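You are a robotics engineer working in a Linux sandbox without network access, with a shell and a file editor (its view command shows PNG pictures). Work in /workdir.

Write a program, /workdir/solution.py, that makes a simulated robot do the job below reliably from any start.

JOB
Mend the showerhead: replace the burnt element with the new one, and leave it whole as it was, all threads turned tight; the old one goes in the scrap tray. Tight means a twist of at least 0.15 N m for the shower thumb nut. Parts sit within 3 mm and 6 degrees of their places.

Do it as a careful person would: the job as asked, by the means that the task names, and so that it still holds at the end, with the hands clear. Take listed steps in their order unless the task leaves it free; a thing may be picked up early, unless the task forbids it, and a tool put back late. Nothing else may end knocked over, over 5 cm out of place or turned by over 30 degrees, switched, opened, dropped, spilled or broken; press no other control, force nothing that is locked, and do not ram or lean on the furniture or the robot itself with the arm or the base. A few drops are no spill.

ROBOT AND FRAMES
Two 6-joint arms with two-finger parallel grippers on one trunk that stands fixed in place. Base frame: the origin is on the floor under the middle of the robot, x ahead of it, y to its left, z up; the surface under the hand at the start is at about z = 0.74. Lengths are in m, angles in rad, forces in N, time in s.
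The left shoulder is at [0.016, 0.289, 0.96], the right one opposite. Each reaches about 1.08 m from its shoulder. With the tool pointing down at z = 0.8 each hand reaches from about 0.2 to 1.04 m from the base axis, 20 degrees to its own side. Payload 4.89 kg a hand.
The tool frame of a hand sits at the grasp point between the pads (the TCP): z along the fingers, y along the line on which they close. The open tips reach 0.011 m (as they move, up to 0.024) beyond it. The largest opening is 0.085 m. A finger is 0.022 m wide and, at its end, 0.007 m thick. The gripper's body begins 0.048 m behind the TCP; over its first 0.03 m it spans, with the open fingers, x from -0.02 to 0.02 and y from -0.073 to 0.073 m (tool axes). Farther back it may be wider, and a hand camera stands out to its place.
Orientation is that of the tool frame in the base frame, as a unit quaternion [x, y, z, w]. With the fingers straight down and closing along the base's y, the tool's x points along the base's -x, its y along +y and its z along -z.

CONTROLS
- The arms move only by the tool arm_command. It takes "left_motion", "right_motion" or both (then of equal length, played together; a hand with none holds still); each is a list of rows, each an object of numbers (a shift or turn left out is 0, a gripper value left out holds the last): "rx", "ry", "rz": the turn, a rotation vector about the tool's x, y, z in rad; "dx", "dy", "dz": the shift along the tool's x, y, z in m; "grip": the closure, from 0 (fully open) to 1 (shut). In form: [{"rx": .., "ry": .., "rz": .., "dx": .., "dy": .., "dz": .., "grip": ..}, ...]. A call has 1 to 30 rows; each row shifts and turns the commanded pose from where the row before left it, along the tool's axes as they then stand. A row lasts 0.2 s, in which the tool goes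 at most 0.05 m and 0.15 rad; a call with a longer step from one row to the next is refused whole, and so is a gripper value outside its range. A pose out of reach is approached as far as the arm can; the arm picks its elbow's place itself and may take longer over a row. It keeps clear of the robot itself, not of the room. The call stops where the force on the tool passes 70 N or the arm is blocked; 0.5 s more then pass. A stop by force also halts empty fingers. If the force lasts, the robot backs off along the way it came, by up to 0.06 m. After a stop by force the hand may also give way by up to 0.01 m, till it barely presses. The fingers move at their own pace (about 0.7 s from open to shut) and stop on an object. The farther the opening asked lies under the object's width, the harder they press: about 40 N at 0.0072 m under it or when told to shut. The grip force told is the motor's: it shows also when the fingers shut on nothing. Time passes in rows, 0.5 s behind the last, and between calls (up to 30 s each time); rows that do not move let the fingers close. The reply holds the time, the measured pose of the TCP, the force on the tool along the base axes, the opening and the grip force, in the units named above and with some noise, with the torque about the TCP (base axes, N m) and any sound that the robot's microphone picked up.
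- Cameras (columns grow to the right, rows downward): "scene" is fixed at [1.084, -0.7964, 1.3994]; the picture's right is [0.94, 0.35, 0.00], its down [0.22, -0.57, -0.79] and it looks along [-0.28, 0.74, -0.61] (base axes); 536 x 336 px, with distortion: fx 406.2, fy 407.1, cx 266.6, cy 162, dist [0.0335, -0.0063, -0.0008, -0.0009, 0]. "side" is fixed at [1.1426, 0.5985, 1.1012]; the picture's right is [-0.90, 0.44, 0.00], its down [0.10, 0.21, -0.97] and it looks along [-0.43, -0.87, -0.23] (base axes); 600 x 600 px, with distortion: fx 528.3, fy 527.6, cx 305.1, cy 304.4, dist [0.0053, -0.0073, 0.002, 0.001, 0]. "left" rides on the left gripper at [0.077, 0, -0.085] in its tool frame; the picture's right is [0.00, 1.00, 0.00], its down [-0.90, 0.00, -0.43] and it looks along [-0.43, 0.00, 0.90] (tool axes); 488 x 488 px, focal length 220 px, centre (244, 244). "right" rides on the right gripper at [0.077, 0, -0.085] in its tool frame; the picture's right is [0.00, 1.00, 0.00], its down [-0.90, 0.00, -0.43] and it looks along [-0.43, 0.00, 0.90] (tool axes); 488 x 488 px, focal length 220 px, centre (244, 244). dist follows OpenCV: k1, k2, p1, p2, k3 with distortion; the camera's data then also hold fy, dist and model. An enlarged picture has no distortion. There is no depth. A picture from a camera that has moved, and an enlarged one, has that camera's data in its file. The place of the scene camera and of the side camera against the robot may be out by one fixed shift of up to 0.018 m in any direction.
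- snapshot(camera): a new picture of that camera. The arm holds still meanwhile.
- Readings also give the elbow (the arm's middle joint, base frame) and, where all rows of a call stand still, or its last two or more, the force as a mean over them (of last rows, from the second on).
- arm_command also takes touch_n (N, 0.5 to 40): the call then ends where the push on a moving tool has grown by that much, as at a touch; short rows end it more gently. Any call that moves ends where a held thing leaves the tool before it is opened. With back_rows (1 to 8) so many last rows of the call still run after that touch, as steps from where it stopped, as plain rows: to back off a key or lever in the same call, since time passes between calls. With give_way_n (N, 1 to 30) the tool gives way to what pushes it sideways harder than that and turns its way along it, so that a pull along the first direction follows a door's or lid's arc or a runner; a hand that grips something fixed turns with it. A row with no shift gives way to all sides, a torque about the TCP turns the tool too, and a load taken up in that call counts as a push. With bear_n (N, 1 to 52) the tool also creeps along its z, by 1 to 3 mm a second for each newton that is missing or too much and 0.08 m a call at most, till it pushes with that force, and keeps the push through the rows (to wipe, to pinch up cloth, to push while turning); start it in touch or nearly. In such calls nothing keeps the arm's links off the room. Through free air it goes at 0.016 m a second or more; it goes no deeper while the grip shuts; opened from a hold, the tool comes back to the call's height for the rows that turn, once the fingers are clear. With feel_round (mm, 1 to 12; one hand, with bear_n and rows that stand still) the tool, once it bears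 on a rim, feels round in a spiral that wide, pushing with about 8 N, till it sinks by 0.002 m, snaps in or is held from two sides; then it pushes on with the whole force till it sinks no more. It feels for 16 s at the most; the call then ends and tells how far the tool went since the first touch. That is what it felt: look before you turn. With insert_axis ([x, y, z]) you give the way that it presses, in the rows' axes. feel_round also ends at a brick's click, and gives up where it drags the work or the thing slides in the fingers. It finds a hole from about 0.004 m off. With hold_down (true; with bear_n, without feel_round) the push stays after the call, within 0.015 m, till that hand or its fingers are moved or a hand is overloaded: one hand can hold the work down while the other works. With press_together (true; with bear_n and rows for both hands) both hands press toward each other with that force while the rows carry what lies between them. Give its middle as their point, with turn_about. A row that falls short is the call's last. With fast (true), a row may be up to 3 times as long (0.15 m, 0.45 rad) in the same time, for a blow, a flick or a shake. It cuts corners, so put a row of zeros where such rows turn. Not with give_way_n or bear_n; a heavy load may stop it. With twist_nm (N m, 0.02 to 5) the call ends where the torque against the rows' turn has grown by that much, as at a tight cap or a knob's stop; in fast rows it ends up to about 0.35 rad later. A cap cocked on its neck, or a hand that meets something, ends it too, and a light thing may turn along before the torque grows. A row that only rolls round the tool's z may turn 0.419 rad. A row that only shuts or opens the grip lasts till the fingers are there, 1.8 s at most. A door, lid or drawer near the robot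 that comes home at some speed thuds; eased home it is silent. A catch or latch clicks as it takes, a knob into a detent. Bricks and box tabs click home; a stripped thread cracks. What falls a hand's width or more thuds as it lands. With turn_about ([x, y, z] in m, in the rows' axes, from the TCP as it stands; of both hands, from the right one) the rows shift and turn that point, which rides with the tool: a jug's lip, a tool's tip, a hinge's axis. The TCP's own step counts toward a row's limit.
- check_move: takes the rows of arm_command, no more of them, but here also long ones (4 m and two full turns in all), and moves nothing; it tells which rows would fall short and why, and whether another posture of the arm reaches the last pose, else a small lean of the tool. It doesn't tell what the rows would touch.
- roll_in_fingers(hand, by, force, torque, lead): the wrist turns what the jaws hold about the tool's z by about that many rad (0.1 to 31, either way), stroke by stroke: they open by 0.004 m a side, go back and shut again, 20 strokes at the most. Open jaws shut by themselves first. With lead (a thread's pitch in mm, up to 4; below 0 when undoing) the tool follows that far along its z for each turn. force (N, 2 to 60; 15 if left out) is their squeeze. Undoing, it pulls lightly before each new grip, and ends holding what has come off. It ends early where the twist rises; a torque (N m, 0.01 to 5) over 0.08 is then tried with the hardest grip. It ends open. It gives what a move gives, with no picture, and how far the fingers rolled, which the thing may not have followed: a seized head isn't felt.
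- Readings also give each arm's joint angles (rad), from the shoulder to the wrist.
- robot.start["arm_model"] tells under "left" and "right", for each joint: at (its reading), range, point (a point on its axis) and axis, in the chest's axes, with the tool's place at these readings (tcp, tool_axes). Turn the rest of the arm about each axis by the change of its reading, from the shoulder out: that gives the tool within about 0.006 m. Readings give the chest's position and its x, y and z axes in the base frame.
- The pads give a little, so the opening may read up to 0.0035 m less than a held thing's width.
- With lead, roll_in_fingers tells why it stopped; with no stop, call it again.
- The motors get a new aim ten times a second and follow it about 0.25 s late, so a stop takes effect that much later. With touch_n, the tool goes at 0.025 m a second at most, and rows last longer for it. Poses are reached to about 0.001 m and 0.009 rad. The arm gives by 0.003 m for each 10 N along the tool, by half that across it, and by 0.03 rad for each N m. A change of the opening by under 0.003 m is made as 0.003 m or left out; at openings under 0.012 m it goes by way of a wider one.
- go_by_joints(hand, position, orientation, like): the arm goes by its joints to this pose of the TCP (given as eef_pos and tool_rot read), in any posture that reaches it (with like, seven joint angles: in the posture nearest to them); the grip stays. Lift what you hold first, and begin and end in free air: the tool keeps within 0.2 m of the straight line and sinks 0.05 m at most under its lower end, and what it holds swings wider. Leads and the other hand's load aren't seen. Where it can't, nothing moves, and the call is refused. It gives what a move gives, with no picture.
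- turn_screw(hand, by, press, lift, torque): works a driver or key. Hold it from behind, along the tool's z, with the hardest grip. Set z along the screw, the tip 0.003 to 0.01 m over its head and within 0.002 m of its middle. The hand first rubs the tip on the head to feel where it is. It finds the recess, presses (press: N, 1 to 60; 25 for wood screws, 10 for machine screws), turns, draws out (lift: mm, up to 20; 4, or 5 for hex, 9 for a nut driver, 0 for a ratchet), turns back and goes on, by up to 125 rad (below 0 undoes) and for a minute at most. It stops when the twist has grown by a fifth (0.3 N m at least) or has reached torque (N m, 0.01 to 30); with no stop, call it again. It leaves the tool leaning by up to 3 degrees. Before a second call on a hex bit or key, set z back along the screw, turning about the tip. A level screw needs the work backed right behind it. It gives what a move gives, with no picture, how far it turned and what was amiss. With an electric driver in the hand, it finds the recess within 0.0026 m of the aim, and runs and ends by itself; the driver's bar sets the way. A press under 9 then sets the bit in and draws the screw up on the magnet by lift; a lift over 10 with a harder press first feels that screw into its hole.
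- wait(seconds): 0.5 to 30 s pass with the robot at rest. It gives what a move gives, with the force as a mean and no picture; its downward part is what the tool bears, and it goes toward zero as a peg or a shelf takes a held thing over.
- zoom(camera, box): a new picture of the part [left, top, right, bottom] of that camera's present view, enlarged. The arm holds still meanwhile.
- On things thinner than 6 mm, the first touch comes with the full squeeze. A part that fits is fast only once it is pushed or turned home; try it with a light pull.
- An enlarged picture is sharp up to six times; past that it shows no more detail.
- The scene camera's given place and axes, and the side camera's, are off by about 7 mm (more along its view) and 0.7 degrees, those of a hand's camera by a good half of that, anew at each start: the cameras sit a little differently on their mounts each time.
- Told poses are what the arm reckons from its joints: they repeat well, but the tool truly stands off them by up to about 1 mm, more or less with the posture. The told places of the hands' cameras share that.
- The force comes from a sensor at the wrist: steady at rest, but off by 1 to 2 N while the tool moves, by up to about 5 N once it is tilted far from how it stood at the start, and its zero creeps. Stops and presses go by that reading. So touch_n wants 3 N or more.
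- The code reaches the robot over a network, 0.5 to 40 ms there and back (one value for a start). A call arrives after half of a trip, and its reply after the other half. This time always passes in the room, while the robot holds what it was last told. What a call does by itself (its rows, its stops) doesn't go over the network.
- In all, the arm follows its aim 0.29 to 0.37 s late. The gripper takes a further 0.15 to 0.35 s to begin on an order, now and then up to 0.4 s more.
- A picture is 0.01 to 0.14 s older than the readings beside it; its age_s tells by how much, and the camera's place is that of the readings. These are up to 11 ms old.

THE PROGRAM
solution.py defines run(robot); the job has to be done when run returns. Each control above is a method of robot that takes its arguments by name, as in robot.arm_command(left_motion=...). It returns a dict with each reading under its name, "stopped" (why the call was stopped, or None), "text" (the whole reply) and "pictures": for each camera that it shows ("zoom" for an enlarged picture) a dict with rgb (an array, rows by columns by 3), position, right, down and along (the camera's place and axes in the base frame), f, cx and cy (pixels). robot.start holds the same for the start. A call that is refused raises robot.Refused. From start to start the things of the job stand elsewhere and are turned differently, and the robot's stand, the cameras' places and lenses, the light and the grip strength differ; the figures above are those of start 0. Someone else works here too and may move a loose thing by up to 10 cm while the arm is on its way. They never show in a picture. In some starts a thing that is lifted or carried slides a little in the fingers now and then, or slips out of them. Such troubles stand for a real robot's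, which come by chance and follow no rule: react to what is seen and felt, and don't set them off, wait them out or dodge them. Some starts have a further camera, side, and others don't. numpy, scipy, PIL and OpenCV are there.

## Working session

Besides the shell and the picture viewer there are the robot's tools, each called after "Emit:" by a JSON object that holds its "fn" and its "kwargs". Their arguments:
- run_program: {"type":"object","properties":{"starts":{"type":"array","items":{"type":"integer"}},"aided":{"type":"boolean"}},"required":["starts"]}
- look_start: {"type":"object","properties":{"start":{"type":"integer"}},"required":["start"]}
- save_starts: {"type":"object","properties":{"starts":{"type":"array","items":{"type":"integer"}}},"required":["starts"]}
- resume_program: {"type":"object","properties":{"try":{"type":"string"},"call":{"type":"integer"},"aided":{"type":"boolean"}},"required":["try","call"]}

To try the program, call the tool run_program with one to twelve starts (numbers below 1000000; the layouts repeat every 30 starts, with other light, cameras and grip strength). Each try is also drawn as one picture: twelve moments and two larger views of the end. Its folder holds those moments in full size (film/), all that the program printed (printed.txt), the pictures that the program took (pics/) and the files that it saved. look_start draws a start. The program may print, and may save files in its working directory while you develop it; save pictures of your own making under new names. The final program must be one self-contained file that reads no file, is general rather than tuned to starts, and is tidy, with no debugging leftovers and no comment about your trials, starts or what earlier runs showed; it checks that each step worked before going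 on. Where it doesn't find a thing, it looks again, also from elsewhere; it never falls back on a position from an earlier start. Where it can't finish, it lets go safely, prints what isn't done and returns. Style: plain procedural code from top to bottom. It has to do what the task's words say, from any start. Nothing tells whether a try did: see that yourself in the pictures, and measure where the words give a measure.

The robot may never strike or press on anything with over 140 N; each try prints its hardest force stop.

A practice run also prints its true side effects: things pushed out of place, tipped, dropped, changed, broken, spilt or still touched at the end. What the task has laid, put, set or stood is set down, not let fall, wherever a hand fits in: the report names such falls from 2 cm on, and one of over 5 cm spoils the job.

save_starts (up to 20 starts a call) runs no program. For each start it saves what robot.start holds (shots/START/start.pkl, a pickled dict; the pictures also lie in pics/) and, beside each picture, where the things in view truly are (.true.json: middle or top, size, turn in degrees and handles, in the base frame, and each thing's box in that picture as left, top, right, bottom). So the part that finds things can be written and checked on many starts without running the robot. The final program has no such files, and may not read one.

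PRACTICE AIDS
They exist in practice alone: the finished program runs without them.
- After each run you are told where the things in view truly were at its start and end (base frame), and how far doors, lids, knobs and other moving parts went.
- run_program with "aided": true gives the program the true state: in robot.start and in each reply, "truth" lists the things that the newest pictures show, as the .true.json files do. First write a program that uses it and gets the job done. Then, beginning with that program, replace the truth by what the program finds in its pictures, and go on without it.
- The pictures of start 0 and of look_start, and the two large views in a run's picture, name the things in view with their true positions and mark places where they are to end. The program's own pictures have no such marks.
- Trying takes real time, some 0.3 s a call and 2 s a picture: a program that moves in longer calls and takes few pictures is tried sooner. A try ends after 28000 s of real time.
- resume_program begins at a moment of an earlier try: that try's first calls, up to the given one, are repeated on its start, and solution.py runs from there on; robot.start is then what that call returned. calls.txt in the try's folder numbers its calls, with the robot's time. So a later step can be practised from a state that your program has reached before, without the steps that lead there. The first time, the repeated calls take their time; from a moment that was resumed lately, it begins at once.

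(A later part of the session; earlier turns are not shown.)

```bash
cd /workdir; for s in 123 125; do echo == $s; grep "anyhow\|likeness\|candidates\|##\|fit burnt" runs/026_start$s/log.txt | awk '$1>800' | cut -c1-170 | head -64; done
```

```text
== 123
 803.2 ## done: check that it is whole
 812.1 c538   fit burnt element q 0.77 [657.9 -32.3 747.4] moved [0.  0.4 0. ] yaw -67.6 tilt 0.0 err [-0.1  0.7 -0.6] yaw 112 tilt 0 t 0.4
 832.2 ##  the burnt element lost
 853.0    candidates burnt element [694.2 251.5] [ 860.4 -107.7] [633.7 -40.4]*
 857.4 c566   fit burnt element q 0.18 [722.9 249.3 747.4] moved [28.7 -2.3  0. ] yaw -0.2 tilt 0.0 err [ 97.9 292.3   3.4] yaw 109 tilt 90 t 0.5
 861.5 c569   fit burnt element q 0.21 [ 865.6 -127.4  747.4] moved [  5.3 -19.7   0. ] yaw -88.2 tilt 0.0 err [240.6 -84.4   3.4] yaw 109 tilt 90 t 0.5
 864.8 c572   fit burnt element q 0.28 [634.4 -37.3 747.4] moved [0.7 3.2 0. ] yaw -81.3 tilt 0.0 err [9.4 5.7 3.4] yaw 109 tilt 90 t 0.5
 870.2    candidates burnt element [857.5 -95.4] [625.3 -45.7]* [ 934.7 -172.6] [ 900.8 -120.4] [ 873.5 -190.4]
 874.7 c579   fit burnt element q 0.20 [ 865.6 -127.5  747.4] moved [  8.1 -32.1   0. ] yaw -89.7 tilt 0.0 err [240.6 -84.5   3.4] yaw 109 tilt 90 t 0.5
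 878.0 c582   fit burnt element q 0.26 [634.3 -37.7 747.4] moved [9. 8. 0.] yaw -80.5 tilt 0.0 err [9.3 5.3 3.4] yaw 109 tilt 90 t 0.5
 881.8 c585   fit burnt element q 0.13 [ 918.4 -193.9  747.4] moved [-16.3 -21.3   0. ] yaw -48.7 tilt 0.0 err [ 293.4 -150.9    3.4] yaw 109 tilt 90 t 0.5
 884.2 c588   fit burnt element q 0.20 [ 866.9 -128.4  747.4] moved [-33.9  -8.1  -0. ] yaw -81.8 tilt 0.0 err [241.9 -85.4   3.4] yaw 109 tilt 90 t 0.5
 886.7 c591   fit burnt element q 0.18 [ 876.3 -225.2  747.4] moved [  2.7 -34.8   0. ] yaw 1.1 tilt 0.0 err [ 251.3 -182.2    3.4] yaw 109 tilt 90 t 0.5
 892.2    candidates burnt element [ 856.4 -104.8] [632.  -35.7] [728.4 251. ]
 896.6 c598   fit burnt element q 0.17 [ 866.  -127.7  747.4] moved [  9.6 -22.9   0. ] yaw -87.7 tilt 0.0 err [241.  -84.7   3.4] yaw 109 tilt 90 t 0.4
 899.9 c601   fit burnt element q 0.24 [634.4 -37.3 747.4] moved [ 2.4 -1.6  0. ] yaw -80.8 tilt 0.0 err [9.4 5.7 3.4] yaw 109 tilt 90 t 0.5
 903.2 c604   fit burnt element q 0.21 [719.1 249.2 747.4] moved [-9.4 -1.8 -0. ] yaw -4.0 tilt 0.0 err [ 94.1 292.2   3.4] yaw 109 tilt 90 t 0.4
 908.5    candidates burnt element [693.3 251. ] [ 861.6 -107.9] [634.6 -42.3]*
 920.0 c620   anyhow burnt element q 0.31 mid [627.2 -41.  757.2] tilt 82 err [ 2.2  2.  -1.8] tilt 90 t 14
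 920.0    likeness 0.98
 950.4 ##  the burnt element lost
 965.9    candidates burnt element [693.5 251.8] [617.3 -52.7]* [ 860.5 -107.6]
 970.4 c651   fit burnt element q 0.19 [723.2 249.  747.4] moved [29.7 -2.8 -0. ] yaw 0.1 tilt 0.0 err [110.2 307.   18.4] yaw 17 tilt 129 t 0.4
 974.0 c654   fit burnt element q 0.16 [621.2 -44.4 747.4] moved [3.9 8.4 0. ] yaw 84.0 tilt 0.0 err [ 8.2 13.6 18.4] yaw 17 tilt 129 t 0.5
 977.2 c657   fit burnt element q 0.21 [ 865.4 -127.4  747.4] moved [  4.9 -19.9   0. ] yaw -88.9 tilt 0.0 err [252.4 -69.4  18.4] yaw 17 tilt 129 t 0.4
 982.7    candidates burnt element [857.8 -95.3]
 987.1 c664   fit burnt element q 0.19 [ 866.  -127.   747.4] moved [  8.1 -31.7   0. ] yaw -87.9 tilt 0.0 err [253.  -69.   18.4] yaw 17 tilt 129 t 0.4
 992.5    candidates burnt element [617.6 -49.9]* [ 858.6 -107.6] [726.7 250.8]
 996.8 c671   fit burnt element q 0.20 [621.  -43.8 747.4] moved [3.4 6.1 0. ] yaw -4.1 tilt 0.0 err [ 8.  14.2 18.4] yaw 17 tilt 129 t 0.5
1000.1 c674   fit burnt element q 0.19 [ 865.2 -127.5  747.4] moved [  6.7 -20.    0. ] yaw -89.6 tilt 0.0 err [252.2 -69.5  18.4] yaw 17 tilt 129 t 0.5
1004.0 c677   fit burnt element q 0.18 [701.7 247.  747.4] moved [-25.   -3.8   0. ] yaw 1.0 tilt 0.0 err [ 88.7 305.   18.4] yaw 17 tilt 129 t 0.5
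1009.4    candidates burnt element [616.8 -51.6]* [693.3 251. ] [ 862.  -107.6]
1020.7 c693   anyhow burnt element q 0.28 mid [630.6 -10.9 743.2] tilt 95 err [ 17.6  47.1 -15.8] tilt 129 t 14
1020.7    likeness 0.00
1044.2 c705   anyhow burnt element q 0.30 mid [ 866.4 -232.2  811. ] tilt 99 err [ 253.4 -174.2   52. ] tilt 129 t 11
1044.2    likeness 0.20
1065.9 c717   anyhow burnt element q 0.41 mid [682.3 276.8 738.8] tilt 90 err [ 69.3 334.8 -20.2] tilt 129 t 13
1065.9    likeness 0.00
1089.7 c729   anyhow burnt element q 0.24 mid [ 863.7 -108.7  777.2] tilt 97 err [250.7 -50.7  18.2] tilt 129 t 17
1089.7    likeness 0.36
1111.6    candidates burnt element [856.9 -96.1] [613.6 -59.9]*
1123.0 c745   anyhow burnt element q 0.32 mid [ 630.1 -104.2  745.7] tilt 98 err [ 17.1 -46.2 -13.3] tilt 129 t 15
1123.0    likeness 0.00
1147.0 c757   anyhow burnt element q 0.27 mid [ 856.5 -110.2  753.9] tilt 93 err [243.5 -52.2  -5.1] tilt 129 t 13
1147.0    likeness 0.17
1164.3    candidates burnt element [ 860.3 -107.2] [617.6 -50.3]* [725.9 251.7]
1175.5 c773   anyhow burnt element q 0.29 mid [630.4  -6.3 742.8] tilt 95 err [ 17.4  51.7 -16.2] tilt 129 t 13
1175.5    likeness 0.00
1198.0 c785   anyhow burnt element q 0.28 mid [ 855.9 -109.6  755.4] tilt 88 err [242.9 -51.6  -3.6] tilt 129 t 16
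1198.0    likeness 0.16
1223.6 c797   anyhow burnt element q 0.41 mid [686.6 277.  742.5] tilt 89 err [ 73.6 335.  -16.5] tilt 129 t 13
1223.6    likeness 0.00
1223.6 ##  the burnt element was not found
1248.0    candidates burnt element [616.3 -51.6]* [693.5 251.4] [ 861.4 -107.5]
1252.3 c814   fit burnt element q 0.18 [608.3 -51.5 747.4] moved [-8.   0.1  0. ] yaw 85.3 tilt 0.0 err [-4.7  6.5 18.4] yaw 17 tilt 129 t 0.4
1257.5 c817   fit burnt element q 0.18 [723.  249.4 747.4] moved [29.5 -2.  -0. ] yaw 0.1 tilt 0.0 err [110.  307.4  18.4] yaw 17 tilt 129 t 0.4
1263.3 c820   fit burnt element q 0.21 [ 865.6 -127.   747.4] moved [  4.1 -19.5   0. ] yaw -88.0 tilt 0.0 err [252.6 -69.   18.4] yaw 17 tilt 129 t 0.4
1270.4    candidates burnt element [858.5 -94.9] [613.8 -61.7]*
1275.7 c827   fit burnt element q 0.16 [ 865.9 -127.5  747.4] moved [  7.4 -32.6  -0. ] yaw -88.5 tilt 0.0 err [252.9 -69.5  18.4] yaw 17 tilt 129 t 0.4
1279.8 c830   fit burnt element q 0.22 [621.1 -44.8 747.4] moved [ 7.3 16.9  0. ] yaw -0.1 tilt 0.0 err [ 8.1 13.2 18.4] yaw 17 tilt 129 t 0.4
1285.1    candidates burnt element [ 861.  -107.5] [617.6 -50.1]* [724.6 251.8] [661.2 254.1]
1289.6 c837   fit burnt element q 0.20 [ 866.1 -127.   747.4] moved [  5.1 -19.5   0. ] yaw -86.6 tilt 0.0 err [253.1 -69.   18.4] yaw 17 tilt 129 t 0.4
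1292.8 c840   fit burnt element q 0.20 [621.1 -44.1 747.4] moved [3.4 6.  0. ] yaw -5.1 tilt 0.0 err [ 8.1 13.9 18.4] yaw 17 tilt 129 t 0.4
1296.2 c843   fit burnt element q 0.19 [702.4 247.  747.4] moved [-22.2  -4.8   0. ] yaw 0.9 tilt 0.0 err [ 89.4 305.   18.4] yaw 17 tilt 129 t 0.4
== 125
 811.0 ## done: check that it is whole
 819.7 c555   fit burnt element q 0.59 [728.8 -77.9 747.7] moved [0.2 0.5 0. ] yaw -68.4 tilt 0.0 err [ 0.8  0.1 -0.3] yaw 112 tilt 0 t 0.4
 827.5 ## forced drop burnt element
 830.6 ##  the burnt element lost
 843.1    candidates burnt element [ 750.7 -177.6] [746.6 -79.9]* [770.  101.4]
 847.5 c579   fit burnt element q 0.23 [ 761.7 -194.9  747.7] moved [ 11.1 -17.3   0. ] yaw -57.6 tilt 0.0 err [   2.7 -123.9    3.7] yaw 107 tilt 90 t 0.5
 850.0 c582   fit burnt element q 0.23 [761.6 -82.5 747.7] moved [15.  -2.6 -0. ] yaw -69.0 tilt 0.0 err [  2.6 -11.5   3.7] yaw 107 tilt 90 t 0.5
 853.0 c585   fit burnt element q 0.12 [769.3 102.1 747.7] moved [-0.7  0.7  0. ] yaw 13.6 tilt 0.0 err [ 10.3 173.1   3.7] yaw 107 tilt 90 t 0.5
 858.9    candidates burnt element [ 743.6 -176.3] [756.3 -79.7] [768.3  97.6]
 863.4 c592   fit burnt element q 0.19 [ 761.9 -194.5  747.7] moved [ 18.3 -18.2   0. ] yaw -58.6 tilt 0.0 err [   2.9 -123.5    3.7] yaw 107 tilt 90 t 0.5
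 866.0 c595   fit burnt element q 0.21 [762.9 -84.  747.7] moved [ 6.6 -4.3 -0. ] yaw -74.9 tilt 0.0 err [  3.9 -13.    3.7] yaw 107 tilt 90 t 0.5
 869.0 c598   fit burnt element q 0.16 [769.6 101.5 747.7] moved [1.3 3.9 0. ] yaw 14.5 tilt 0.0 err [ 10.6 172.5   3.7] yaw 107 tilt 90 t 0.5
 874.6    candidates burnt element [ 750.3 -172.6]
 878.9 c605   fit burnt element q 0.23 [ 761.4 -195.2  747.7] moved [ 11.1 -22.6   0. ] yaw -59.6 tilt 0.0 err [   2.4 -124.2    3.7] yaw 107 tilt 90 t 0.5
 884.2    candidates burnt element [ 750.7 -177.4] [754.9 -79.5]* [770.  101.4] [702.7 103.4]
 895.6 c621   anyhow burnt element q 0.26 mid [754.6 -73.5 760.6] tilt 93 err [-4.4 -2.5  1.6] tilt 90 t 15
 895.6    likeness 0.98
 924.6 ##  the fingers met something on their way to the burnt element
 935.9 c640   fit burnt element q 0.16 [733.  -72.8 747.7] moved [-6.  6. -0.] yaw 78.8 tilt 0.0 err [ -0.  -21.8   3.7] yaw 161 tilt 90 t 0.4
 941.1    candidates burnt element [ 749.5 -178.5] [732.7 -54.5]* [703.4 103.5] [770.  101.4]
 945.4 c647   fit burnt element q 0.22 [ 761.9 -194.9  747.7] moved [ 12.4 -16.4   0. ] yaw -58.6 tilt 0.0 err [  28.9 -143.9    3.7] yaw 161 tilt 90 t 0.5
 950.0 c650   fit burnt element q 0.17 [740.9 -22.5 747.7] moved [ 8.3 31.9 -0. ] yaw 84.5 tilt 0.0 err [ 7.9 28.5  3.7] yaw 161 tilt 90 t 0.5
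 952.9 c653   fit burnt element q 0.13 [704.9 103.8 747.7] moved [1.5 0.3 0. ] yaw -18.8 tilt 0.0 err [-28.1 154.8   3.7] yaw 161 tilt 90 t 0.5
 955.3 c656   fit burnt element q 0.13 [769.5 101.7 747.7] moved [-0.5  0.3  0. ] yaw 14.2 tilt 0.0 err [ 36.5 152.7   3.7] yaw 161 tilt 90 t 0.5
 961.2    candidates burnt element [ 743.  -175.4] [731.1 -58.6] [768.6  97.2]
 965.5 c663   fit burnt element q 0.27 [ 761.5 -194.6  747.7] moved [ 18.5 -19.2  -0. ] yaw -59.8 tilt 0.0 err [  28.5 -143.6    3.7] yaw 161 tilt 90 t 0.5
 968.1 c666   fit burnt element q 0.17 [733.3 -46.7 747.7] moved [ 2.2 12.   0. ] yaw 84.8 tilt 0.0 err [0.3 4.3 3.7] yaw 161 tilt 90 t 0.5
 972.6 c669   fit burnt element q 0.13 [769.9 101.4 747.7] moved [1.3 4.1 0. ] yaw 11.8 tilt 0.0 err [ 36.9 152.4   3.7] yaw 161 tilt 90 t 0.4
 977.9    candidates burnt element [ 749.5 -173.7]
 982.2 c676   fit burnt element q 0.21 [ 762.1 -194.6  747.7] moved [ 12.6 -20.9  -0. ] yaw -57.5 tilt 0.0 err [  29.1 -143.6    3.7] yaw 161 tilt 90 t 0.4
 987.4    candidates burnt element [ 750.5 -177.1] [770.  101.4]
 998.8 c692   anyhow burnt element q 0.26 mid [731.7 -53.8 757.7] tilt 83 err [-1.3 -2.8 -1.3] tilt 90 t 14
 998.8    likeness 0.98
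1029.5 ## forced drop burnt element
1032.3 ##  the burnt element lost
1046.8    candidates burnt element [ 749.4 -178.2] [735.1 -83.6]* [769.1 101.4]
1051.1 c722   fit burnt element q 0.24 [ 762.1 -194.6  747.7] moved [ 12.7 -16.3   0. ] yaw -58.0 tilt 0.0 err [  18.1 -118.6    3.7] yaw 122 tilt 90 t 0.4
1053.7 c725   fit burnt element q 0.15 [742.6 -64.9 747.7] moved [ 7.4 18.7 -0. ] yaw -24.6 tilt 0.0 err [-1.4 11.1  3.7] yaw 122 tilt 90 t 0.5
1056.6 c728   fit burnt element q 0.13 [769.7 101.4 747.7] moved [ 0.6 -0.1  0. ] yaw 18.9 tilt 0.0 err [ 25.7 177.4   3.7] yaw 122 tilt 90 t 0.5
1062.4    candidates burnt element [ 743.8 -175.3] [737.5 -85.9]* [766.8  98.9]
1066.7 c735   fit burnt element q 0.20 [ 761.5 -195.1  747.7] moved [ 17.7 -19.8   0. ] yaw -59.9 tilt 0.0 err [  17.5 -119.1    3.7] yaw 122 tilt 90 t 0.5
1069.3 c738   fit burnt element q 0.16 [740.9 -65.9 747.7] moved [ 3.5 19.9 -0. ] yaw -14.9 tilt 0.0 err [-3.1 10.1  3.7] yaw 122 tilt 90 t 0.5
1072.3 c741   fit burnt element q 0.12 [769.7 101.5 747.7] moved [ 2.9  2.6 -0. ] yaw 11.9 tilt 0.0 err [ 25.7 177.5   3.7] yaw 122 tilt 90 t 0.5
1077.6    candidates burnt element [ 748.1 -174.6] [731.5 -86.6]*
1081.9 c748   fit burnt element q 0.22 [ 762.1 -195.2  747.7] moved [ 14.  -20.6   0. ] yaw -58.4 tilt 0.0 err [  18.1 -119.2    3.7] yaw 122 tilt 90 t 0.4
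1084.4 c751   fit burnt element q 0.17 [740.7 -66.  747.7] moved [ 9.2 20.6  0. ] yaw 14.8 tilt 0.0 err [-3.3 10.   3.7] yaw 122 tilt 90 t 0.5
1089.6    candidates burnt element [ 749.8 -178.3] [738.9 -81.7]* [770.2 100.8]
1101.2 c767   anyhow burnt element q 0.23 mid [745.4 -76.8 760. ] tilt 91 err [ 1.4 -0.8  1. ] tilt 90 t 13
1101.2    likeness 1.00
1148.7 c790   fit burnt element q 0.28 [ 701.9 -132.6  747.7] moved [-0.1 -7.   0. ] yaw -0.3 tilt 0.0 err [-2.1  4.4  3.7] yaw 4 tilt 90 t 0.4
1154.5    candidates burnt element [ 752.3 -176.2] [ 704.  -139.2]* [770.  101.4]
1158.8 c797   fit burnt element q 0.20 [ 762.  -195.   747.7] moved [  9.7 -18.8   0. ] yaw -57.2 tilt 0.0 err [ 58.  -58.    3.7] yaw 4 tilt 90 t 0.4
1161.1 c800   fit burnt element q 0.16 [ 705.4 -124.9  747.7] moved [ 1.4 14.3 -0. ] yaw -80.5 tilt 0.0 err [ 1.4 12.1  3.7] yaw 4 tilt 90 t 0.4
1164.4 c803   fit burnt element q 0.12 [769.6 101.5 747.7] moved [-0.4  0.1  0. ] yaw 13.6 tilt 0.0 err [ 65.6 238.5   3.7] yaw 4 tilt 90 t 0.4
1170.0    candidates burnt element [ 742.8 -174.2] [ 705.2 -139.8]* [771.   95.9]
1174.4 c810   fit burnt element q 0.24 [ 761.6 -194.8  747.7] moved [ 18.8 -20.6  -0. ] yaw -59.6 tilt 0.0 err [ 57.6 -57.8   3.7] yaw 4 tilt 90 t 0.4
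1176.7 c813   fit burnt element q 0.21 [ 705.3 -125.6  747.7] moved [ 0.1 14.2  0. ] yaw 0.1 tilt 0.0 err [ 1.3 11.4  3.7] yaw 4 tilt 90 t 0.4
1180.1 c816   fit burnt element q 0.12 [769.7 101.8 747.7] moved [-1.2  5.9  0. ] yaw 12.2 tilt 0.0 err [ 65.7 238.8   3.7] yaw 4 tilt 90 t 0.5
1185.3    candidates burnt element [ 751.1 -171.9] [ 705.7 -136.2]*
1189.6 c823   fit burnt element q 0.22 [ 761.7 -194.6  747.7] moved [ 10.6 -22.7  -0. ] yaw -57.3 tilt 0.0 err [ 57.7 -57.6   3.7] yaw 4 tilt 90 t 0.5
1192.0 c826   fit burnt element q 0.10 [ 732.9 -163.7  747.7] moved [ 27.2 -27.5  -0. ] yaw 29.3 tilt 0.0 err [ 28.9 -26.7   3.7] yaw 4 tilt 90 t 0.4
1197.2    candidates burnt element [ 751.8 -176.7] [ 703.6 -139.4]* [770.  101.4]
1208.6 c842   anyhow burnt element q 0.34 mid [ 738.  -165.9  762.8] tilt 93 err [ 34.  -28.9   3.8] tilt 90 t 13
1208.6    likeness 0.48
```

```bash
cd /workdir; ls; wc -l src/*.py; cp -r src /tmp/src_v026; cat dev/build.sh
```

```text
__pycache__
dev
m.png
m2.png
mont.py
pics
runs
shots
solution.py
src
start0
  163 src/a_head.py
  313 src/b_see.py
   71 src/c_top.py
  160 src/d_move.py
  225 src/e_find.py
  255 src/f_hand.py
  218 src/g_steps.py
 1405 total
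#!/bin/bash
# build.sh [dev] [extra.py]: src/*.py (+ logging wrapper) -> solution.py
cd /workdir; cat src/*.py > solution.py
if [ "$1" = dev ]; then cat dev/wrap.py >> solution.py; shift; for f in "$@"; do cat $f >> solution.py; done; fi
python3 -m py_compile solution.py && wc -l solution.py
```

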